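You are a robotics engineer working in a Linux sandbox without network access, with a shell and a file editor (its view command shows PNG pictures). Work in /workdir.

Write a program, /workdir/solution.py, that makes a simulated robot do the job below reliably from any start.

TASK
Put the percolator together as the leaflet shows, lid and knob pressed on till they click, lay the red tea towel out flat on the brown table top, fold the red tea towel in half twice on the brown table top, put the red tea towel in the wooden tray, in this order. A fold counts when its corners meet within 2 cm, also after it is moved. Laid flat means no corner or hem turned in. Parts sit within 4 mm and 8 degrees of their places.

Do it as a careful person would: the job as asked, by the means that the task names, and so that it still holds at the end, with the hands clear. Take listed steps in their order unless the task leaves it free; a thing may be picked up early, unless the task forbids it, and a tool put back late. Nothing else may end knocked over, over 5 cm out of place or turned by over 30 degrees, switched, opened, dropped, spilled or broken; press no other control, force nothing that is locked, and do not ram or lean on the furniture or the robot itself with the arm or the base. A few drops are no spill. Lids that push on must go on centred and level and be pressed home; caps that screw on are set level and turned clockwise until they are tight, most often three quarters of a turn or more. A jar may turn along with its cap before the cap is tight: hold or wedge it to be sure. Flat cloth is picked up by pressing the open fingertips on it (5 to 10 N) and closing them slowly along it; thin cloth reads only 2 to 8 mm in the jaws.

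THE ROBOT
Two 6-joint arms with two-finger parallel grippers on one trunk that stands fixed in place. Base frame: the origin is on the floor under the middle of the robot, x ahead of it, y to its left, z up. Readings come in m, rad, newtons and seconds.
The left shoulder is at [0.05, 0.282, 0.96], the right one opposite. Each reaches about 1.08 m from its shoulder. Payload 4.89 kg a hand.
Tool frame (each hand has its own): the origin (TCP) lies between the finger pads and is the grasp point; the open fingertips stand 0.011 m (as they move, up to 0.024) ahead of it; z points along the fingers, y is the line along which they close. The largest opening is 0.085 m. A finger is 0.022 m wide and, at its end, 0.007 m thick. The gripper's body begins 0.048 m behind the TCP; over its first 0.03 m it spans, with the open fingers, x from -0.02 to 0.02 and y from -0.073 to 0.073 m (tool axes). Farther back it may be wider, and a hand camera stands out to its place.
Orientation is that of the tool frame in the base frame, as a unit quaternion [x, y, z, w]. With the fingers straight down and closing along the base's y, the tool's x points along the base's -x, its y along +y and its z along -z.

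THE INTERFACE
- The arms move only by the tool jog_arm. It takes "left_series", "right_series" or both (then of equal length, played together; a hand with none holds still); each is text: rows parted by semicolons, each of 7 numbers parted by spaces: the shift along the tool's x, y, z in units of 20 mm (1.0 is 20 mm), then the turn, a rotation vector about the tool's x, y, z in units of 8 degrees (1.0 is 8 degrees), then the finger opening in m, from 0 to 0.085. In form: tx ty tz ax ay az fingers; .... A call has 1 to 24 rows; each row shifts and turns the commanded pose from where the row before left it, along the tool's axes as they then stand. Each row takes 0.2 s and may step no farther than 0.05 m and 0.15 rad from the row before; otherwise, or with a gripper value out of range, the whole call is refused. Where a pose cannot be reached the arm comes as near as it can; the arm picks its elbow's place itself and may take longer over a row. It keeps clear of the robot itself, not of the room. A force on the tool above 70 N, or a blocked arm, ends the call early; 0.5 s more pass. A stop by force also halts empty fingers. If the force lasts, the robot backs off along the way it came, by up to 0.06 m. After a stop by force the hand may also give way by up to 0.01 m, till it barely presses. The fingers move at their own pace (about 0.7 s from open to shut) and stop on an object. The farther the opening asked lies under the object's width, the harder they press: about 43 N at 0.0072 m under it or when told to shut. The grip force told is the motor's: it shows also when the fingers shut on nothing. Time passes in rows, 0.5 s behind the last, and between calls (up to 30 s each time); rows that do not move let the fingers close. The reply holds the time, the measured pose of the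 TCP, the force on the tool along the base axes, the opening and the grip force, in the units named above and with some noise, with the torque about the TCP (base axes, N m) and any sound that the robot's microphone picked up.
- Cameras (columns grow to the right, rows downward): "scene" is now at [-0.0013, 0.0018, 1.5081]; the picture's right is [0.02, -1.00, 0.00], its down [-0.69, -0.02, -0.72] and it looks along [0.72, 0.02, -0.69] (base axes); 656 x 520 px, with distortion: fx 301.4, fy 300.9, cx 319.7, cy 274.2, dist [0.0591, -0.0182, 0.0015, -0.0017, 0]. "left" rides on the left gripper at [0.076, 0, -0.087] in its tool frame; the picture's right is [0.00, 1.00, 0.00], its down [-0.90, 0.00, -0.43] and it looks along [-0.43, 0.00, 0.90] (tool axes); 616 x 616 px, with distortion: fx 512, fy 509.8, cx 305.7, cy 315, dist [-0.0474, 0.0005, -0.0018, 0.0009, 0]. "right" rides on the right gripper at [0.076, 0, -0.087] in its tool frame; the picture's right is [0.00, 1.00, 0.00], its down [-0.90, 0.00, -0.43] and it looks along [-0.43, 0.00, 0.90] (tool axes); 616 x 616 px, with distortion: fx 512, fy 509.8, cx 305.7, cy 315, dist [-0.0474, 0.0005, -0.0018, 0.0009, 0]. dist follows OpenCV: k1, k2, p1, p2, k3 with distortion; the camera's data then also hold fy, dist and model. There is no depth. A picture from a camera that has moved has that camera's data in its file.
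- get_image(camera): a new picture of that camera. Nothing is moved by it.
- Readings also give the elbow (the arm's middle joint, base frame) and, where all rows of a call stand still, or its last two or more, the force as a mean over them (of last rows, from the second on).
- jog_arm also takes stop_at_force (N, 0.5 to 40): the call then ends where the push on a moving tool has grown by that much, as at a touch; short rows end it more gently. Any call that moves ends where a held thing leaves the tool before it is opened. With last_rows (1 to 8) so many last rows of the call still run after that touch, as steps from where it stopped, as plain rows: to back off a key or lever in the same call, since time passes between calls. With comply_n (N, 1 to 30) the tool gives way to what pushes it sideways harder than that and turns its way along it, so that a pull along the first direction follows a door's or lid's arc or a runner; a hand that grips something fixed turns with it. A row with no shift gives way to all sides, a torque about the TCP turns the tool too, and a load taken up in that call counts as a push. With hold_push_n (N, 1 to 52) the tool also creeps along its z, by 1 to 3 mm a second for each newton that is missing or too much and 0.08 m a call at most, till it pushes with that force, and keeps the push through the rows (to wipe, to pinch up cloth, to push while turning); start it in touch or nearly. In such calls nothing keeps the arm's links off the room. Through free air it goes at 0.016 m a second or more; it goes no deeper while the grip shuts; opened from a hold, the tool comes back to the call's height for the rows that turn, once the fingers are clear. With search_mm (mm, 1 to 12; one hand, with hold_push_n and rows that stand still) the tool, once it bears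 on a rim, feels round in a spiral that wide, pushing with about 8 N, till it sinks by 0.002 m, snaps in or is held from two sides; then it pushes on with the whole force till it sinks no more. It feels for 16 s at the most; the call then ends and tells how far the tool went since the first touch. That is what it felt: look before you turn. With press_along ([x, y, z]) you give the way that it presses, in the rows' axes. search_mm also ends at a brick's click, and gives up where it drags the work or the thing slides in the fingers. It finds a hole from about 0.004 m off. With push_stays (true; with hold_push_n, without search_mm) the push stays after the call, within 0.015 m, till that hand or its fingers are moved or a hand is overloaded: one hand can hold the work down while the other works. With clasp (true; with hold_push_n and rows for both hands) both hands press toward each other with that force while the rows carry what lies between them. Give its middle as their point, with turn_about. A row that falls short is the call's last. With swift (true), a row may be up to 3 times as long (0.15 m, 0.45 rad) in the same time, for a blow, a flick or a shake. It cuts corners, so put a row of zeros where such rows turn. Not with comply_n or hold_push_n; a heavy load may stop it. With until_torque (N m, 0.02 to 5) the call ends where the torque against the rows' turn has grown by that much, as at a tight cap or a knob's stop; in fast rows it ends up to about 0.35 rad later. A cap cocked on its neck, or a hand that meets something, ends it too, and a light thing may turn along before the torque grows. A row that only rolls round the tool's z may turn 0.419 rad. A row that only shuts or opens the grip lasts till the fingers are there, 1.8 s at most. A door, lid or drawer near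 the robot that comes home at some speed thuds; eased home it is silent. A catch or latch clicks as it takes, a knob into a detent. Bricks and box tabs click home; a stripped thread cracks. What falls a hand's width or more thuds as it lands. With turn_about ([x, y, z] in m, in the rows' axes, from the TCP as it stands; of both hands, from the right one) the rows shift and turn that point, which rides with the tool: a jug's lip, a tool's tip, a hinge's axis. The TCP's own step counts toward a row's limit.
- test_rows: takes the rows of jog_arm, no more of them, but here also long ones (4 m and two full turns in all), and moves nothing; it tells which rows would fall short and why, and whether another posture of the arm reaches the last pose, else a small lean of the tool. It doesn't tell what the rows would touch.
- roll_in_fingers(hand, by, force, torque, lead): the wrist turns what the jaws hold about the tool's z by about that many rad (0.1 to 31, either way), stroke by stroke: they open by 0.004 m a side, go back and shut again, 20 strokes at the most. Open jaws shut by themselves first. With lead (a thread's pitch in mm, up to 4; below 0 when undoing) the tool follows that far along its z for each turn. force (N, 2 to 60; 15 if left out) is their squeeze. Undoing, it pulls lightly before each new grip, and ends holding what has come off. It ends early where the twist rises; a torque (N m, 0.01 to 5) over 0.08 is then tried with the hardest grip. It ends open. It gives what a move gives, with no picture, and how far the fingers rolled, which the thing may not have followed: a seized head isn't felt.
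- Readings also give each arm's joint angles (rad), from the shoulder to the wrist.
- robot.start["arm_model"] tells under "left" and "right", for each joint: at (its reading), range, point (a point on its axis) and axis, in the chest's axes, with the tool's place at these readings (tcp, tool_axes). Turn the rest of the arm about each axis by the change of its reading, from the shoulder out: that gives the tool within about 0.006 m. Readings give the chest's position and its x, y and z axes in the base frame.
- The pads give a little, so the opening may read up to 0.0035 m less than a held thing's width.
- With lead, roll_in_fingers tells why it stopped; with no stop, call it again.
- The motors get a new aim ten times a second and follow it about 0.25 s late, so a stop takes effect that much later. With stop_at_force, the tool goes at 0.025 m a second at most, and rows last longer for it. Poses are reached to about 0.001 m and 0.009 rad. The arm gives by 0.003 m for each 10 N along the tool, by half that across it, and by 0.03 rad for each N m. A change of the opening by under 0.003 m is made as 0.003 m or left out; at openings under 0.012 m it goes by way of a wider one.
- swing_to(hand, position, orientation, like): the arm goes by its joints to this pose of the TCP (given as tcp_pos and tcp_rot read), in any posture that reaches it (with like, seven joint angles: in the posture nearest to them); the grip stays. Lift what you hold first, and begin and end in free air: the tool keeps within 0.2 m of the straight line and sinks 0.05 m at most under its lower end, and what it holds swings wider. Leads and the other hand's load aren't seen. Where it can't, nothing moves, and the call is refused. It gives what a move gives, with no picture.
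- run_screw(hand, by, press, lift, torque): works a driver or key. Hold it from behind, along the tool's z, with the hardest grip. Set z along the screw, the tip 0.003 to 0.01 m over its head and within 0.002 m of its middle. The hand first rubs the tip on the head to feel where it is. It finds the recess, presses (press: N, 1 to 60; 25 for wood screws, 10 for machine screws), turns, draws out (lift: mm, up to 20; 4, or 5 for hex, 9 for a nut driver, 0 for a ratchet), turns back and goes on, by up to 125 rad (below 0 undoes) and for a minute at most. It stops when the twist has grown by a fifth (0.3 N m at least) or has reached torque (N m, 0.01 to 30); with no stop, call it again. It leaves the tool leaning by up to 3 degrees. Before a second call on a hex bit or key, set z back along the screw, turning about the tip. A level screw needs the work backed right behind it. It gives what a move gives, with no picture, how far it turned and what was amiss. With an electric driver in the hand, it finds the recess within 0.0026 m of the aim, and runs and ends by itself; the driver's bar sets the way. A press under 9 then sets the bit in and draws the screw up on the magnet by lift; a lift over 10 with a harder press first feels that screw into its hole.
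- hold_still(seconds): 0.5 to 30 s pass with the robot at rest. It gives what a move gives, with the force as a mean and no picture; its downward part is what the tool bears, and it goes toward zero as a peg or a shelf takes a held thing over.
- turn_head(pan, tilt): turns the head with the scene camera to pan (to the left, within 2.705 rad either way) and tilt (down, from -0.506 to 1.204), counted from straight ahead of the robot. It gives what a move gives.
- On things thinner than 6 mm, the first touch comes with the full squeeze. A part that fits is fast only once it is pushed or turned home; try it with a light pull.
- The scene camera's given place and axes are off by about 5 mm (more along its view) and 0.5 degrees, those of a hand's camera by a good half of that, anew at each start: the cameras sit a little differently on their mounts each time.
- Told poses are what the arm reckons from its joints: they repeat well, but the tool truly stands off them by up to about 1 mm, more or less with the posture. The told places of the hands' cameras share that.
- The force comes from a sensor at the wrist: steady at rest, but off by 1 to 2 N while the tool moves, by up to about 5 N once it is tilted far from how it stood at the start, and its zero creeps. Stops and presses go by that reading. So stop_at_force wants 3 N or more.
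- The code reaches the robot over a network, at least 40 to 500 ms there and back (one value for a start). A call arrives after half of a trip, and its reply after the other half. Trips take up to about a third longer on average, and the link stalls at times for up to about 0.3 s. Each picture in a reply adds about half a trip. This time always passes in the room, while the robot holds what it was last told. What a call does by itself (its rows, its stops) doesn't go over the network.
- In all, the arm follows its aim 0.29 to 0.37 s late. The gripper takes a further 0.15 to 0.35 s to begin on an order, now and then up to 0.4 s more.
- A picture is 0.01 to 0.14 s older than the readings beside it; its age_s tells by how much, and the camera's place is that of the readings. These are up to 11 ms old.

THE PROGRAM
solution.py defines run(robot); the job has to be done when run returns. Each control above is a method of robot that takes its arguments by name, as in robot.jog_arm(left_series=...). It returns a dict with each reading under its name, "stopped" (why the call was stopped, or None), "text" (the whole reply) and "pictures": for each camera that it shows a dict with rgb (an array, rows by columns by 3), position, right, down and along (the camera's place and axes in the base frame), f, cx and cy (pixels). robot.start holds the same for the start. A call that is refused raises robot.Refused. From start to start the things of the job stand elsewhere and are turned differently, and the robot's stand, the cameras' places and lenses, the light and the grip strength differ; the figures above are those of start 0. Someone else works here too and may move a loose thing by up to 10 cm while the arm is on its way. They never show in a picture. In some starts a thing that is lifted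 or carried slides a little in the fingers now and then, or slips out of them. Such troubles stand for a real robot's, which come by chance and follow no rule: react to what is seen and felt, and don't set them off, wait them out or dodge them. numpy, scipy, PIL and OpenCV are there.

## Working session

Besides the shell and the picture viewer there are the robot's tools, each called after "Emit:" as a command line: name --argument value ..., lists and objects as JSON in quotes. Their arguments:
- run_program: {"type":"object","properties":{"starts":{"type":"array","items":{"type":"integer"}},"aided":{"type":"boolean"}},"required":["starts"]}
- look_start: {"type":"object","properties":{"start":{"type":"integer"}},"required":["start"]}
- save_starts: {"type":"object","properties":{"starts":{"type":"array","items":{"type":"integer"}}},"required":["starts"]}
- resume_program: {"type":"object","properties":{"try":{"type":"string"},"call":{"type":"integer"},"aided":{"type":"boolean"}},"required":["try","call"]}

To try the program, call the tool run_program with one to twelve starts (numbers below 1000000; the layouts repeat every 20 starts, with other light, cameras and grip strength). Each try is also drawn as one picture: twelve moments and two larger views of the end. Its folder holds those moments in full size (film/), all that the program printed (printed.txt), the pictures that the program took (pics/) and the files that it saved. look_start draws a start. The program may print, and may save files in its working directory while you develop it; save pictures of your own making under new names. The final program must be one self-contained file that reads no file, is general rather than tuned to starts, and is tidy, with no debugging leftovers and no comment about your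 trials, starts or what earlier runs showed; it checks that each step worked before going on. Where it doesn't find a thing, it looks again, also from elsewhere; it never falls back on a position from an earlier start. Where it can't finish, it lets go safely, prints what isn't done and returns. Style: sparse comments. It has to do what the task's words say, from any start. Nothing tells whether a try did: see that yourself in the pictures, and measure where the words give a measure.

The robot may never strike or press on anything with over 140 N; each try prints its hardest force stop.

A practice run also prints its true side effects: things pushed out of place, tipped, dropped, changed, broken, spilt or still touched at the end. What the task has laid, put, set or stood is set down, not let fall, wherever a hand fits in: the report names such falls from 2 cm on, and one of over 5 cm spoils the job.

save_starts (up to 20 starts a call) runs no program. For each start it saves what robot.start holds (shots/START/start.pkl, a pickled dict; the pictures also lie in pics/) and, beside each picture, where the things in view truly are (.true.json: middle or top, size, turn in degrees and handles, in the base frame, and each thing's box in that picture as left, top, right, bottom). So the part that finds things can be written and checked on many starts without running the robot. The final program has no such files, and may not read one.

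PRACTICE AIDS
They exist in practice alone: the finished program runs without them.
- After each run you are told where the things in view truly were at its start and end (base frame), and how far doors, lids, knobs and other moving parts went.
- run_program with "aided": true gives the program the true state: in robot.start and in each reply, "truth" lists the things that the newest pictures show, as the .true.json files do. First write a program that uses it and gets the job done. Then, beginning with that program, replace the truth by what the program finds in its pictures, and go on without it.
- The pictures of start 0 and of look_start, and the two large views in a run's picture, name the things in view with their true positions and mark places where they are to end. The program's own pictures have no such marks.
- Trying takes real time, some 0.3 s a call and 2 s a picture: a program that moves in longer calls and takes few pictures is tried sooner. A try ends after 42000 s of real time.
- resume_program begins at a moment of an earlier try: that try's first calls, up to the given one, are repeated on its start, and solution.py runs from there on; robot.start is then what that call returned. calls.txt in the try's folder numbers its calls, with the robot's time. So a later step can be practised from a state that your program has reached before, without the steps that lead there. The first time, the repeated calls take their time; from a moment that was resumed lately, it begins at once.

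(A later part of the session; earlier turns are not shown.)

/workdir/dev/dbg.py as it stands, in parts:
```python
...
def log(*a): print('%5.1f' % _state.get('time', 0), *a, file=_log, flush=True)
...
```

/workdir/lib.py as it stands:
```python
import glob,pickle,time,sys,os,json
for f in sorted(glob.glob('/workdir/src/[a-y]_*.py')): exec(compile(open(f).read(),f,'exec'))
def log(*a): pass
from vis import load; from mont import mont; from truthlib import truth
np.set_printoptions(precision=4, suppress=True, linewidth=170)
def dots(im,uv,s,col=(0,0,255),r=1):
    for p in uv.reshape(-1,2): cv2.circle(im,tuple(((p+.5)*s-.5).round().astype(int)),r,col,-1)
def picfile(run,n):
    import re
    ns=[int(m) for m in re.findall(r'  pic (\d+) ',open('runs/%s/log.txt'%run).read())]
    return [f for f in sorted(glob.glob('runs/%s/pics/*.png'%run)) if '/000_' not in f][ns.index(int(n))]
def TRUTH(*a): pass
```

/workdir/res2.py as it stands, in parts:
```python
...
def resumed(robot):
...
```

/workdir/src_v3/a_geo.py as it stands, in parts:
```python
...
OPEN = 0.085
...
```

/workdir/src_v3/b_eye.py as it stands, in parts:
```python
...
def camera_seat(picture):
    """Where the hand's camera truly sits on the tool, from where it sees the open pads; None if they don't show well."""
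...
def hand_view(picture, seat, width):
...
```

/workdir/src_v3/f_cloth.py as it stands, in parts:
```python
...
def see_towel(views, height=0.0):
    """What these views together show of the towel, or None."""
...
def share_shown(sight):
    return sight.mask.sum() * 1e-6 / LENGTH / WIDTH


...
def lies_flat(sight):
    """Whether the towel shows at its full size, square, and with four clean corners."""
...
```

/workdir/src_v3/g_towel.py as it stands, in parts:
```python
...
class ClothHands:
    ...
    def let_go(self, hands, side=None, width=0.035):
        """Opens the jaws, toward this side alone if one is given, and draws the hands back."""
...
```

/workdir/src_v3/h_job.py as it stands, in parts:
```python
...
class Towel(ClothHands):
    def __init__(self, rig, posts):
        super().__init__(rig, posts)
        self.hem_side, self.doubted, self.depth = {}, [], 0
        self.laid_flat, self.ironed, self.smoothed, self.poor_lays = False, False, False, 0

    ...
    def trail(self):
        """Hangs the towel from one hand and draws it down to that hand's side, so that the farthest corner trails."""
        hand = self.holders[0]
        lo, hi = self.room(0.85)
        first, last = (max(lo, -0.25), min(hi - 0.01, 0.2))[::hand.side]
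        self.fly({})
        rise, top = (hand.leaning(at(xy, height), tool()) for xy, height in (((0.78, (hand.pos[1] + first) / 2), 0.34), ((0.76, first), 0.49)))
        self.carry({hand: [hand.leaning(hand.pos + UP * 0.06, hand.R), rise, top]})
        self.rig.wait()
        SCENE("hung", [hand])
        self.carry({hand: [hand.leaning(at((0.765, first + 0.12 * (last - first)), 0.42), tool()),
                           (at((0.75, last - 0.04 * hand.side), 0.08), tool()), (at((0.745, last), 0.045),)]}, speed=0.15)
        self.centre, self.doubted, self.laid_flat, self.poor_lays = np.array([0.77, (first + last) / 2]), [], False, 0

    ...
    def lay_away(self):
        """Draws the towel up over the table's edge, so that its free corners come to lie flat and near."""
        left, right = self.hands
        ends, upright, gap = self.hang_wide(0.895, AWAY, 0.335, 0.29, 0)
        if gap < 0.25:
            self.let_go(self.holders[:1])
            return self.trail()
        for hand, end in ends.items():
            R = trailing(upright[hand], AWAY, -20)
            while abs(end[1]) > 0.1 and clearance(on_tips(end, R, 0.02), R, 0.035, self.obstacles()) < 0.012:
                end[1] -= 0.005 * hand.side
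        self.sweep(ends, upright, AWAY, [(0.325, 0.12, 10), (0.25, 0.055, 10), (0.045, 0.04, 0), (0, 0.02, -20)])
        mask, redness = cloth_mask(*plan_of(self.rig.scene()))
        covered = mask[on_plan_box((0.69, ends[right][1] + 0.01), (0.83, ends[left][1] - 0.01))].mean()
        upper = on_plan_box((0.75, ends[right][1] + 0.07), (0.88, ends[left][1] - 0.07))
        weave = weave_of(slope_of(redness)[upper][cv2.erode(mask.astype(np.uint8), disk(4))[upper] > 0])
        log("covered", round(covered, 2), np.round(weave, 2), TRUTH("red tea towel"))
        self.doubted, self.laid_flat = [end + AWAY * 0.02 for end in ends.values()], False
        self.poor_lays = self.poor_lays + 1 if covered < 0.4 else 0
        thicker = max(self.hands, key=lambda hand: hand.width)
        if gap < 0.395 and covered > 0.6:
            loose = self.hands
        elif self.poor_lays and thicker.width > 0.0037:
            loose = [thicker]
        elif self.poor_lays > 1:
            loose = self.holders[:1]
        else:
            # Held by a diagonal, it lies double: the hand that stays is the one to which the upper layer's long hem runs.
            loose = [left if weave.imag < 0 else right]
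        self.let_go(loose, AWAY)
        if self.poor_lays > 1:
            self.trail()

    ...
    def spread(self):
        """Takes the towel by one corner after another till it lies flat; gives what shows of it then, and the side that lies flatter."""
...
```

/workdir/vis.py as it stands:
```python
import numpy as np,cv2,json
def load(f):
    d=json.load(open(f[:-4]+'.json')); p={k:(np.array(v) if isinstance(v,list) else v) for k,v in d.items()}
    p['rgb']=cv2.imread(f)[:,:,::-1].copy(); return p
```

```bash
cd /workdir && ls -d runs/*/ | sed 's/_start.*//' | sort | uniq -c | tail -28 | tr '\n' ' '; echo; for f in $(ls runs/04[0-9]*/log.txt runs/03[5-9]*/log.txt 2>/dev/null); do s=$(grep -E "taut|== hem|== first|== second|flat\?" $f | awk '{for(i=1;i<=NF;i++){if($i=="taut"){printf "%.3f ",$(i+1)} if($i=="hem"){printf "H%s%s ",substr($(i+1),1,1),substr($(i+2),1,1)} if($i=="first")printf "1 "; if($i=="second")printf "2 "; if($i=="flat?")printf "[%.2f] ",$(i+1)}}'); [ -n "$s" ] && echo "$(dirname $f | cut -c6-) $s"; done | cut -c1-260 | tail -90
```

```text
      1 runs/034       1 runs/035       1 runs/036      12 runs/037       1 runs/038       1 runs/039       1 runs/040       1 runs/041      12 runs/042      12 runs/043      12 runs/044      12 runs/045       8 runs/046      12 runs/047       1 runs/048       1 runs/049       1 runs/050       1 runs/051      12 runs/052      12 runs/053       1 runs/054       1 runs/055       1 runs/056       1 runs/057      12 runs/058      10 runs/059       8 runs/060      12 runs/061 
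037_start112 1 2 0.422 1 2 0.379 2 0.358 [0.82] HTT 0.380 [1.00] 1 2 
037_start113 1 2 0.451 2 0.374 [0.85] HTT 0.381 [0.98] 
037_start114 1 2 0.373 2 0.379 2 0.401 2 0.408 2 0.357 2 0.359 2 0.366 2 0.337 2 0.362 2 0.372 2 0.416 2 0.337 [0.74] HTT 
037_start115 1 2 0.420 2 0.316 2 0.375 2 0.392 2 0.395 2 0.414 2 0.377 [0.83] HTF 0.377 [0.84] HTF 0.382 [0.84] HFF 0.393 2 0.434 2 0.380 [0.84] HTF 0.371 
037_start116 1 2 0.354 2 0.398 2 0.451 2 0.379 [0.88] HTT 0.381 [1.01] 
037_start117 1 2 0.425 2 0.328 [0.74] HTF 0.327 [0.76] HTF 0.321 [0.73] HTF 0.325 [0.79] HTT 0.369 [0.98] HFF 0.383 [0.88] HTT 0.372 [0.97] HFF 0.375 [0.89] HTT 0.383 [1.00] 
037_start118 1 2 0.397 2 0.377 2 0.431 2 0.436 2 0.323 2 0.289 1 2 0.342 1 2 0.449 2 0.333 2 0.446 2 
037_start119 1 2 0.331 2 0.368 2 0.327 [0.75] HTT 0.348 [0.89] HTT 0.354 [0.83] HFF 0.351 [0.90] HTT 0.363 [0.98] HFF 0.383 [0.95] HFF 0.384 [0.94] HTT 0.375 [0.86] HFF 
037_start120 1 2 0.376 2 0.447 2 0.382 [0.88] HTT 0.376 [1.00] 
037_start121 1 2 0.377 [0.78] HTT 0.345 [0.91] HFF 0.383 [0.94] HTT 0.376 [1.00] 
037_start123 1 2 0.446 2 0.329 [0.76] HTF 0.346 [0.77] HTT 0.390 [0.99] HTT 0.397 [1.00] HTT 0.384 [1.00] HTT 0.384 [1.00] HTT 0.384 [1.00] HTT 0.383 [0.99] HTT 0.388 [0.99] HTT 0.384 [0.99] HTT 
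042_start124 1 2 0.443 2 0.348 [0.70] HTF 0.292 [0.74] [0.75] HTT 0.345 [0.87] [0.91] HTF 0.358 [0.78] [0.78] HTT 0.344 [0.96] [0.96] HTF 0.350 [0.88] [0.87] HTF 0.373 [0.85] HTT 0.385 
042_start125 1 2 0.362 2 0.315 [0.67] HTF 0.324 [0.73] [0.72] HTF 0.312 [0.69] HTF 0.356 [0.80] HTT 0.380 [0.99] [0.99] HTF 0.383 [0.87] [0.88] HTF 0.373 [0.84] HTT 0.384 [1.00] [1.00] 
042_start126 1 2 0.376 [0.80] HTT 0.377 [0.97] [0.97] HTF 0.387 [0.87] HTT 0.381 [0.99] 
042_start127 1 2 0.438 2 0.347 [0.81] [0.81] HTT 0.345 [0.92] [1.01] 
042_start128 1 2 0.329 2 0.324 2 0.374 2 0.383 [0.86] HTT 0.377 [0.99] 
042_start129 1 2 0.291 1 2 0.389 2 0.371 2 0.374 2 0.337 [0.84] HTT 0.380 [0.96] 
042_start130 1 2 0.328 [0.67] HTF 0.378 [0.86] HTT 0.375 [0.99] 1 2 0.259 1 2 0.236 2 0.338 1 2 0.331 
042_start131 1 2 0.341 2 0.273 1 2 0.443 2 0.371 [0.87] HTT 0.381 [0.98] 
042_start132 1 1 2 0.398 2 0.409 2 0.399 2 0.346 2 0.439 2 0.377 2 0.444 2 0.379 [0.69] HFF 0.377 [0.79] HTT 0.374 [0.99] 
042_start133 1 2 0.378 [0.88] HTT 0.380 [1.00] [1.01] 
042_start134 1 2 0.361 [0.79] HTT 0.380 [1.00] [0.99] 
042_start135 1 2 0.381 [0.96] [0.97] HTT 0.382 [0.99] 
043_start136 1 2 0.307 2 0.362 2 0.392 2 0.448 2 0.372 2 0.406 2 0.421 2 0.384 [0.87] HTT 0.384 [1.00] 
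043_start137 1 2 0.406 2 0.375 2 0.420 2 0.372 [0.84] HTT 0.381 [1.00] 
043_start138 1 2 0.372 2 0.309 1 2 0.407 2 0.334 2 0.346 [0.83] [0.83] HTT 0.380 [0.99] 
043_start139 1 2 0.328 1 2 0.357 2 0.382 2 0.450 2 0.450 2 0.369 [0.83] HTT 0.379 [0.99] [1.00] 
043_start140 1 2 0.415 2 0.385 2 0.451 2 0.338 [0.79] HTT 0.381 [0.99] 
043_start141 1 2 0.360 2 0.412 2 0.375 2 0.377 [0.66] HTT 0.381 [0.99] [0.99] 
043_start142 1 2 0.333 2 0.363 2 0.350 [0.83] HTT 0.381 [0.99] 
043_start143 1 2 0.318 2 0.287 2 0.342 2 0.380 2 0.390 [0.77] [0.77] HTT 0.372 [0.99] 
043_start144 1 2 0.313 1 2 0.378 [0.85] [0.86] HTT 0.380 [0.98] 
043_start145 1 2 0.403 2 1 2 0.380 [0.85] HTT 0.373 [0.97] 
043_start146 1 2 0.312 [0.80] HTT 0.377 [0.99] 
043_start147 1 2 0.334 2 0.357 2 0.370 2 0.451 2 0.371 2 0.421 2 0.379 [0.87] HTT 0.377 [1.00] 
049_start1001 [1.00] [0.99] HTF 0.383 [0.88] HTT 0.379 
```

```bash
cd /workdir && cat > t71.py <<'E'
# share shown at each two-hand survey, for clean runs
from lib import *
from multiprocessing import Pool
def one(d):
    seat={c:camera_seat(load(d+'/pics/000_%s.png'%c)) for c in('left','right')}
    def V(f): return hand_view(load(f),seat[f.split('_')[-1][:-4]],OPEN)
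    fs=[f for f in sorted(glob.glob(d+'/pics/*.png')) if '/000_' not in f]; i=0; out=[]
    while i<len(fs)-1:
        a,b=fs[i:i+2]; i+=1
        if not(a.endswith('left.png') and b.endswith('right.png')): continue
        vs=[V(a),V(b)]
        if vs[0].tool_pos[2]<1.1 or vs[1].tool_pos[2]<1.1: continue
        s=see_towel(vs); i+=1
        if s: out.append('%s:%d%s'%(a[-12:-9],round(100*share_shown(s)),'F'*bool(lies_flat(s))))
    return d[5:]+' '+' '.join(out[:-6])
with Pool(4) as p:
    for l in p.imap(one,[d for r in sys.argv[1:] for d in sorted(glob.glob('runs/%s_start*'%r))]): print(l)
E
nproc; timeout 550 python3 t71.py 052 053 061
```

```text
2
052_start1012 113:28 153:63 176:94 193:95 215:87 223:87 245:82 266:100F 268:100F
052_start1013 120:26 206:87 227:100F 229:100F
052_start1014 124:22 139:25 200:69 223:99F 225:99F
052_start1015 119:25 134:26 149:28 228:87 249:101F 251:101F
052_start1016 121:29 312:87 332:100F 334:100F
052_start1017 117:27 179:74 194:74 216:77 228:76 250:76 262:76 283:77 295:76 316:78 328:78 349:86 369:99F 371:99F
052_start1018 143:24 182:88 198:89 219:87 227:90 249:80 261:80 283:78 295:78 316:87 329:89 350:88 370:99F 372:99F
052_start1019 121:29 228:87 236:87 257:82 278:100F 280:100F
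052_start1020 123:25 138:30 196:62 303:84 323:96 345:92 365:99F 367:99F
052_start1021 113:26 175:73 191:73 212:92 229:92 251:87 259:88 280:88 301:100F 303:100F
052_start1022 130:19 277:61 318:87 338:99F 340:99F
052_start1023 120:27 182:84 190:85 212:99F 214:99F
053_start1024 124:22 205:75 220:75 241:95 249:97 270:78 291:99 298:100F 300:100F 312:100F 314:100F
053_start1025 132:23 255:87 276:100 284:100F 286:100F
053_start1026 128:26 143:32 183:83 205:101F 207:101F
053_start1027 114:26 200:86 221:100F 223:100F
053_start1028 182:28 260:87 281:99F 283:99F
053_start1029 
053_start1030 135:25 195:78 210:79 231:98 244:96 265:88 286:100F 288:101F
053_start1031 123:25 138:25 267:73 288:98F 290:98F 301:99 323:87 343:98F 345:98F
053_start1032 116:28 264:87 285:100F 287:100F
053_start1033 118:27 180:87 202:100F 204:100F
053_start1034 135:22 150:24 165:32 470:88 490:100F 492:100F 511:51 520:45
053_start1035 122:25 137:25 197:80 219:99F 221:99F
061_start1036 131:30 212:88 233:101F 235:101F
061_start1037 122:28 184:72 193:73 214:71 226:71 248:74 260:73 282:74 294:74 315:72 327:72 348:75 360:74 381:75 393:74 413:76 424:76 445:72 459:72 479:87 499:99F 501:99F
061_start1038 180:24 239:71 247:71 269:75 281:75 302:77 314:77 335:73 347:74 368:76 380:75 401:76 413:76 433:79 444:82 465:100F 467:100F
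061_start1039 122:29 161:64 184:66 206:72 219:73 240:76 255:78 275:91 297:100F 299:100F 318:51 328:46
061_start1040 125:25 140:38 155:47 170:48 208:88 216:88 237:100F 239:100F
061_start1041 171:24 229:68 251:73 266:77 287:87 308:101F 310:101F
061_start1042 121:20 136:30 209:80 230:91 244:91 305:87 325:99F 327:99F
061_start1043 126:27 187:81 195:83 217:99F 219:99F 231:99F 233:99F
061_start1044 124:21 186:77 201:77 222:96 235:96 256:87 277:100F 279:100F
061_start1045 117:24 225:87 247:101F 249:101F
061_start1046 182:26 196:25 254:65 276:85 297:99F 299:99F
061_start1047 114:27 176:64 198:68 220:69 242:72 257:72 278:68 299:84 320:100F 322:100F
```

```bash
cd /workdir && python3 - <<'E'
p='src/h_job.py'; s=open(p).read()
s=s.replace("self.laid_flat, self.ironed, self.smoothed, self.poor_lays = False, False, False, 0","self.laid_flat, self.ironed, self.smoothed, self.poor_lays, self.short_lays = False, False, False, 0, 0")
s=s.replace("self.centre, self.doubted, self.laid_flat, self.poor_lays = np.array([0.77, (first + last) / 2]), [], False, 0",
"self.centre, self.doubted, self.laid_flat = np.array([0.77, (first + last) / 2]), [], False\n        self.poor_lays = self.short_lays = 0")
s=s.replace("""        if gap < 0.25:
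            self.let_go(self.holders[:1])
            return self.trail()
""","""        thicker = max(self.hands, key=lambda hand: hand.width)
        # A hem that stays short is held double at one end.
        self.short_lays = self.short_lays + 1 if gap < 0.35 else 0
        log("short", self.short_lays, [round(hand.width * 1000, 1) for hand in self.hands])
        if gap < 0.25 or self.short_lays > 3:
            self.let_go([thicker])
            return self.trail()
""")
s=s.replace("""        thicker = max(self.hands, key=lambda hand: hand.width)
        if gap < 0.395 and""","""        if gap < 0.395 and""")
open(p,'w').write(s)
E
diff src_v3/h_job.py src/h_job.py; grep -l "resumed" dev/*.py; tail -n 12 $(grep -l "resumed" dev/*.py | tail -3); for r in 1037 1038; do grep -n get_image runs/061_start$r/calls.txt | awk -F: '$1>160 && $1<280' | awk '{printf "%s(%s) ", $1,$2}'; echo; done; ls runs/061_start1037/pics/*.png | sed 's/.*\///' | tr '\n' ' ' | cut -c1-1200
```

```text
20c20
<         self.laid_flat, self.ironed, self.smoothed, self.poor_lays = False, False, False, 0
---
>         self.laid_flat, self.ironed, self.smoothed, self.poor_lays, self.short_lays = False, False, False, 0, 0
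53c53,54
<         self.centre, self.doubted, self.laid_flat, self.poor_lays = np.array([0.77, (first + last) / 2]), [], False, 0
---
>         self.centre, self.doubted, self.laid_flat = np.array([0.77, (first + last) / 2]), [], False
>         self.poor_lays = self.short_lays = 0
88,89c89,94
<         if gap < 0.25:
<             self.let_go(self.holders[:1])
---
>         thicker = max(self.hands, key=lambda hand: hand.width)
>         # A hem that stays short is held double at one end.
>         self.short_lays = self.short_lays + 1 if gap < 0.35 else 0
>         log("short", self.short_lays, [round(hand.width * 1000, 1) for hand in self.hands])
>         if gap < 0.25 or self.short_lays > 3:
>             self.let_go([thicker])
103d107
<         thicker = max(self.hands, key=lambda hand: hand.width)
dev/x1.py
dev/x2.py
dev/x3.py
dev/x4.py
dev/x5.py
dev/x6.py
dev/x7.py
dev/y1.py
dev/y2.py
==> dev/x7.py <==
def run(robot):
    rig,pot,t=resumed(robot); t.centre=np.array([0.73,-0.02]); t.depth=0.2765
    try:
        t.fold_over(see_towel([h.look() for h in t.hands]))
        sight=t.swivel(t.survey(),1); is_folded(sight, LENGTH / 2, WIDTH / 2); t.depth=norm(np.subtract(*midline(sight.mask)))
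        sight=t.tug(sight)
        t.find_tray()
        t.stow(sight)
        log('stowed', t.is_stowed())
    except (Again,Trouble) as why: log('STOP',why)

==> dev/y1.py <==
        def state(what):
            hand.move((at(hand.pos,0.1),),(at(c-[0.02,0],0.1),tool(),OPEN)); hand.look(); log(what,corners()[i])
        state('before')
        out=unit(np.sign(c-mid))
        t.iron(c+0.004*out,LEFT); state('ironed left')
        for push,secs in((8,1),(30,1),(30,20)):
            c=corners()[i,:2]
            hand.move((at(c-[0.006,0.004],0.06),tool(),0)); hand.feel(on_tips(c-[0.006,0.004],tool(),0))
            rig.play({hand:[(hand.pos,hand.R,0)]*10},hold_push_n=push,push_stays=True); rig.wait(secs); log('pressed',hand.pos,hand.force)
            hand.shift(UP*0.03,speed=0.05); state('after press %d N %d s'%(push,secs))
        rig.wait(30); state('waited')
    except (Again,Trouble) as why: log('STOP',why)

==> dev/y2.py <==
def run(robot):
    rig,pot,t=resumed(robot); t.centre=np.array([0.78,0.0]); t.laid_flat=True
    try:
        sight,under=t.spread(); log('under',under)
        t.fold_across(sight,under)
        t.fold_over(t.tug(t.check_fold(t.swivel(t.survey(), -1), WIDTH, LENGTH / 2), 0.024))
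        sight = t.tug(t.check_fold(t.swivel(t.survey(), 1), LENGTH / 2, WIDTH / 2), 0.03)
        t.find_tray(); t.stow(sight); log('stowed',t.is_stowed())
    except (Again,Trouble) as why: log('STOP',why)
172:172(361.8) 176:176(370.9) 177:177(371.4) 187:187(403.3) 188:188(403.8) 190:190(408.3) 191:191(408.7) 203:203(441.2) 207:207(450.3) 208:208(450.8) 218:218(482.8) 219:219(483.2) 221:221(487.7) 222:222(488.1) 234:234(520.3) 238:238(529.2) 239:239(529.6) 249:249(561.9) 250:250(562.4) 252:252(567.1) 253:253(567.5) 265:265(600.6) 269:269(609.6) 270:270(610.1) 
165:165(274.3) 167:167(277.8) 180:180(313.8) 184:184(322.3) 186:186(325.3) 198:198(358.0) 202:202(366.4) 203:203(366.6) 209:209(383.3) 210:210(383.5) 212:212(388.0) 213:213(388.2) 225:225(420.2) 229:229(428.5) 230:230(428.7) 240:240(458.8) 241:241(459.2) 243:243(463.3) 244:244(463.5) 256:256(493.7) 260:260(502.0) 261:261(502.2) 271:271(532.8) 272:272(533.0) 274:274(537.1) 275:275(537.3) 
000_left.png 000_right.png 000_scene.png 002_right.png 005_right.png 007_right.png 014_right.png 021_right.png 024_right.png 030_right.png 038_right.png 041_right.png 047_right.png 055_right.png 058_right.png 064_right.png 076_right.png 078_right.png 085_right.png 098_right.png 101_right.png 103_right.png 116_right.png 117_right.png 118_scene.png 120_left.png 122_left.png 123_right.png 126_right.png 141_left.png 143_left.png 159_scene.png 163_left.png 165_left.png 180_scene.png 184_left.png 185_right.png 193_left.png 194_right.png 196_left.png 197_right.png 210_scene.png 214_left.png 215_right.png 226_left.png 228_right.png 230_left.png 231_right.png 244_scene.png 248_left.png 249_right.png 260_left.png 261_right.png 263_left.png 264_right.png 278_scene.png 282_left.png 283_right.png 294_left.png 295_right.png 297_left.png 298_right.png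 311_scene.png 315_left.png 316_right.png 327_left.png 328_right.png 330_left.png 331_right.png 344_scene.png 348_left.png 349_right.png 360_left.png 361_right.png 363_left.png 364_right.png 377_scene.png 381_left.png 382_right.png 393_left.png 394_right.png 396_left.png 397_right.png 409_scene.png 413_left.png 414_right.png 424_left.png 425_right.pn
```

```bash
cd /workdir && python3 - <<'E'
p='src/h_job.py'; s=open(p).read()
s=s.replace("""            self.let_go([thicker])
            return self.trail()""","""            self.let_go(self.holders[:1] if gap < 0.25 else [thicker])
            return self.trail()""")
open(p,'w').write(s)
E
cat > dev/y3.py <<'E'
def run(robot):
    rig,pot,t=resumed(robot); t.centre=np.array([0.78,0.0]); t.short_lays=3; t.ironed=True
    try:
        sight,under=t.spread(); log('flat, under',under)
    except (Again,Trouble) as why: log('STOP',why)
E
python3 res2.py 061_start1037 dev/y3.py; cat dev/dbg.py | head -60
```

```text
np.set_printoptions(precision=4, suppress=True, linewidth=200)
_log = open('log.txt', 'w')
_state = {}
def log(*a): print('%5.1f' % _state.get('time', 0), *a, file=_log, flush=True)
_N={'pot':'percolator pot','pump stem':'pump stem','basket':'grounds basket','spreader disc':'spreader disc','lid':'percolator lid','knob':'lid knob'}
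def TRUTH(s):
    t=_state.get('truth',{}).get(_N.get(getattr(s,'name',None),s))
    return t and {k:t[k] for k in(('own_corners','lies_open','top_z') if 'own_corners' in t else ('centre','tilt','foot_top_z')) if k in t}
CAP=9e9
class Cap(Exception): pass
class Spy:
    def __init__(s, robot): s._r=robot; s.start=robot.start; s.Refused=robot.Refused; s.n=0
    def __getattr__(s, k):
        f=getattr(s._r,k)
        def g(**kw):
            if _state.get('time',0)>CAP: raise Cap()
            r=f(**kw); s.n+=1
            if 'time' in r: _state['time']=r['time']
            for t in r.get('truth') or []: _state.setdefault('truth',{})[t['name']]=t
            if k=='get_image': log('  pic',s.n,kw['camera'])
            else:
                ex=[l[:160] for l in r['text'].split('\n') if l and not l.startswith(('stops so far','left_','right_','time','chest','head','left joints','right joints'))]
                if ex: log('  !!',s.n,ex)
            return r
        return g
def SHOT(what, hands):
    for h in hands: h.look()
    log(what, [(h.pos, round(h.width * 1000, 1), h.force.round(0)) for h in hands], TRUTH("red tea towel"), MEET())
def SCENE(what, hands):
    hands=list(hands); hands[0].rig.scene()
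    log(what, [(h.pos, round(h.width * 1000, 1)) for h in hands], TRUTH("red tea towel"), MEET())
def MEET():
    t=TRUTH("red tea towel")
    if not t: return ''
    k=np.array(t['own_corners']); d=norm(k[:,None]-k)[np.triu_indices(4,1)]
    return 'MEET %s'%np.sort(d*1000).round().astype(int) if d.min()<0.04 else ''
def SPANS(sight):
    near, far = midline(sight.mask); line = unit(far - near); side = left_of(line); mid = (near + far) / 2
    w = [2 * span_at(sight.mask, p, line, a)[1] for p, a in ((near, 0.025), (mid, 0), (far, -0.025))]
    d = [2 * span_at(sight.mask, mid, side, a)[1] for a in (w[1] / 2 - 0.028, 0, 0.028 - w[1] / 2)]
    return 'W', np.round(np.array(w) * 1000), 'D', np.round(np.array(d) * 1000)
if 'Again' in globals(): Again.__init__=lambda s,*a:(log('AGAIN',*a),Exception.__init__(s,*a))[1]
```

Emit:
resume_program --try "061_start1037" --call 208 --aided true

```text
start 1037: the program ran to its end; ended at 931 s after 230 calls; force stops 0; side effects: none; picture: runs/062_start1037/film.png
truly, at the start (base frame, m): percolator pot middle [0.894, -0.135, 0.802], turned -147.0 degrees; pump stem middle [0.918, -0.358, 0.798], turned 56.0 degrees; grounds basket middle [0.71, -0.087, 0.759], turned -144.0 degrees; spreader disc middle [0.736, -0.246, 0.747], turned -51.0 degrees; percolator lid middle [0.677, -0.37, 0.754], turned 42.0 degrees; lid knob middle [0.899, -0.291, 0.753], turned -2.0 degrees; red tea towel middle [0.909, 0.109, 0.757], its own corners [[0.831, 0.133, 0.741], [0.924, 0.156, 0.741], [1.052, 0.149, 0.741], [0.969, -0.046, 0.741]], 30% lying open; brown table top top [0.91, 0.1, 0.74], turned -90.0 degrees; wooden tray inside top [0.823, 0.402, 0.744], turned -91.0 degrees; wooden tray middle [0.823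, 0.402, 0.755], turned -91.0 degrees
truly, at the end (base frame, m): percolator pot middle [0.848, -0.462, 0.802], turned -149.0 degrees; percolator lid middle [0.85, -0.461, 0.873], turned 55.0 degrees; lid knob middle [0.85, -0.461, 0.89], turned 6.0 degrees; red tea towel middle [0.78, 0.001, 0.741], its own corners [[0.917, 0.21, 0.746], [0.641, 0.208, 0.743], [0.645, -0.209, 0.743], [0.916, -0.201, 0.741]], 100% lying open; brown table top top [0.91, 0.1, 0.74], turned -90.0 degrees; wooden tray inside top [0.823, 0.402, 0.744], turned -91.0 degrees; leaflet middle [1.122, -0.264, 0.873], turned -91.0 degrees; wooden tray middle [0.823, 0.402, 0.755], turned -91.0 degrees
```

```bash
cd /workdir; grep -E "short|taut|== |flat\?|AGAIN|STOP|covered|flat, " runs/062_start1037/log.txt | cut -c1-130
```

```text
453.8 flat? 0.738 [0.3435 0.3507 0.246  0.2443 0.4263 0.4236] [(93, np.float64(0.53)), (90, np.float64(0.62)), (84, np.float64(0.5
453.8 == hem True False [(array([0.6872, 0.173 ]), np.float64(0.53)), (array([ 0.6958, -0.1704]), np.float64(0.62)), (array([0.933
487.7 taut 0.31070329898473875 [ 1.8 -2.9 -0.2] [-0.1  2.7 -1.2]
487.7 short 4 [2.2, 3.0]
513.3 == second [ 0.7222 -0.1467] -0.5 0.345 0.347
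549.2 taut 0.38690516925985885 [ 0.3 -3.3 -0.9] [ 0.1  3.5 -0.4]
549.2 short 0 [2.2, 5.6]
556.2 covered 0.04 (-0.25-0.21j) {'own_corners': [[0.958, 0.111, 0.797], [0.88, 0.208, 0.754], [0.789, -0.066, 0.741], [0.914, -0.
566.0 == second [ 0.9705 -0.1615] 0.4 0.367 0.366
575.7   !! 63 ['right hand out of reach, approached as far as the arm can: row 3 (row 3: joint 3 at its end (1 is at the shoulder)
602.8 taut 0.41920031011438913 [ 0.7 -2.5  0.1] [ 0.5  3.  -0.7]
602.8 short 0 [2.2, 5.9]
609.6 covered 0.06 (-0.13+0.27j) {'own_corners': [[0.863, 0.08, 0.745], [0.878, 0.214, 0.759], [0.78, -0.118, 0.742], [0.887, -0.2
635.8 == second [ 0.7284 -0.1414] 0.53 0.34 0.351
671.3 taut 0.3696000676406864 [ 1.4 -1.8  0.3] [ 0.2  1.9 -0.8]
671.3 short 0 [2.2, 3.3]
678.1 covered 0.05 (0.14+0.11j) {'own_corners': [[0.823, 0.022, 0.741], [0.882, 0.201, 0.755], [0.881, -0.197, 0.745], [0.816, -0.
688.0 == second [ 0.8668 -0.1807] 0.59 0.368 0.387
721.8 taut 0.37020049972953845 [ 0.1 -2.  -0.5] [ 0.7  1.9 -0.4]
721.8 short 0 [2.2, 3.3]
728.6 covered 0.08 (0.13+0.11j) {'own_corners': [[0.82, 0.022, 0.741], [0.88, 0.199, 0.755], [0.889, -0.202, 0.744], [0.851, -0.06
754.4 == second [0.7858 0.075 ] 0.28 0.328 0.361
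793.8 taut 0.4298027105545054 [ 0.6 -2.8 -0.6] [ 0.8  3.  -0.6]
793.8 short 0 [1.9, 3.3]
800.7 covered 0.28 (0.16+0.19j) {'own_corners': [[0.894, 0.228, 0.753], [0.73, 0.099, 0.743], [0.889, -0.215, 0.741], [0.795, -0.1
810.5 == second [ 0.7944 -0.1616] 0.51 0.375 0.413
844.5 taut 0.37270033539024355 [ 1.  -2.6 -0.4] [ 0.1  2.1 -0.5]
844.5 short 0 [1.9, 1.9]
851.4 covered 0.88 (0.46-0.03j) {'own_corners': [[0.884, 0.208, 0.751], [0.698, 0.183, 0.743], [0.726, -0.228, 0.742], [0.863, -0.
862.4 flat? 0.799 [0.4142 0.4179 0.2314 0.1933 0.4544 0.4787] [(103, np.float64(0.26)), (97, np.float64(0.52)), (86, np.float64(0.
862.4 == hem True True [(array([0.7048, 0.177 ]), np.float64(0.26)), (array([ 0.7353, -0.2361]), np.float64(0.52)), (array([0.9352
898.5 taut 0.37600357711064397 [ 1.7 -3.   0.2] [0.1 3.4 0.7]
919.1 flat? 1.003 [0.4209 0.4125 0.2786 0.2732 0.495  0.5045] [(94, np.float64(0.46)), (87, np.float64(0.42)), (87, np.float64(0.5
930.3 flat, under 1
```

```bash
cd /workdir && python3 res2.py 061_start1038 dev/y3.py && echo ok
```

```text
ok
```

Emit:
resume_program --try "061_start1038" --call 230 --aided true

```text
start 1038: the program ran to its end; ended at 646 s after 123 calls; force stops 0; side effects: none; picture: runs/063_start1038/film.png
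truly, at the start (base frame, m): percolator pot middle [0.899, -0.135, 0.802], turned 59.0 degrees; pump stem middle [0.892, -0.412, 0.798], turned -172.0 degrees; grounds basket middle [0.674, -0.03, 0.759], turned -79.0 degrees; spreader disc middle [0.752, -0.062, 0.747], turned 90.0 degrees; percolator lid middle [0.685, -0.275, 0.754], turned -60.0 degrees; lid knob middle [0.753, -0.142, 0.753], turned 94.0 degrees; red tea towel middle [0.848, 0.111, 0.759], its own corners [[0.775, 0.118, 0.741], [0.865, 0.155, 0.744], [0.99, 0.15, 0.741], [0.84, -0.001, 0.741]], 27% lying open; wooden tray inside top [0.835, 0.462, 0.744], turned -103.0 degrees; wooden tray middle [0.835, 0.462, 0.755], turned -103.0 degrees
truly, at the end (base frame, m): percolator pot middle [0.85, -0.457, 0.802], turned 59.0 degrees; percolator lid middle [0.849, -0.459, 0.873], turned -54.0 degrees; lid knob middle [0.849, -0.459, 0.89], turned 93.0 degrees; red tea towel middle [0.779, 0.001, 0.741], its own corners [[0.643, 0.211, 0.742], [0.914, 0.205, 0.741], [0.916, -0.205, 0.741], [0.641, -0.207, 0.741]], 100% lying open; brown table top top [0.91, 0.1, 0.74], turned -90.0 degrees; wooden tray inside top [0.835, 0.462, 0.744], turned -103.0 degrees; leaflet middle [1.106, -0.295, 0.873], turned -88.0 degrees; wooden tray middle [0.835, 0.462, 0.755], turned -103.0 degrees
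```

```bash
cd /workdir && python3 build.py && cp solution.py clean_v4.py && diff clean_v3.py clean_v4.py; grep -nE "[^.]log\(|SHOT|SCENE|TRUTH|truth|pickle|imwrite" solution.py
```

```text
undefined set()
unused set()
attrs never read set()
1960 lines; longest 147
1575c1575
<         self.laid_flat, self.ironed, self.smoothed, self.poor_lays = False, False, False, 0
---
>         self.laid_flat, self.ironed, self.smoothed, self.poor_lays, self.short_lays = False, False, False, 0, 0
1607c1607,1608
<         self.centre, self.doubted, self.laid_flat, self.poor_lays = np.array([0.77, (first + last) / 2]), [], False, 0
---
>         self.centre, self.doubted, self.laid_flat = np.array([0.77, (first + last) / 2]), [], False
>         self.poor_lays = self.short_lays = 0
1641,1642c1642,1646
<         if gap < 0.25:
<             self.let_go(self.holders[:1])
---
>         thicker = max(self.hands, key=lambda hand: hand.width)
>         # A hem that stays short is held double at one end.
>         self.short_lays = self.short_lays + 1 if gap < 0.35 else 0
>         if gap < 0.25 or self.short_lays > 3:
>             self.let_go(self.holders[:1] if gap < 0.25 else [thicker])
1655d1658
<         thicker = max(self.hands, key=lambda hand: hand.width)
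```

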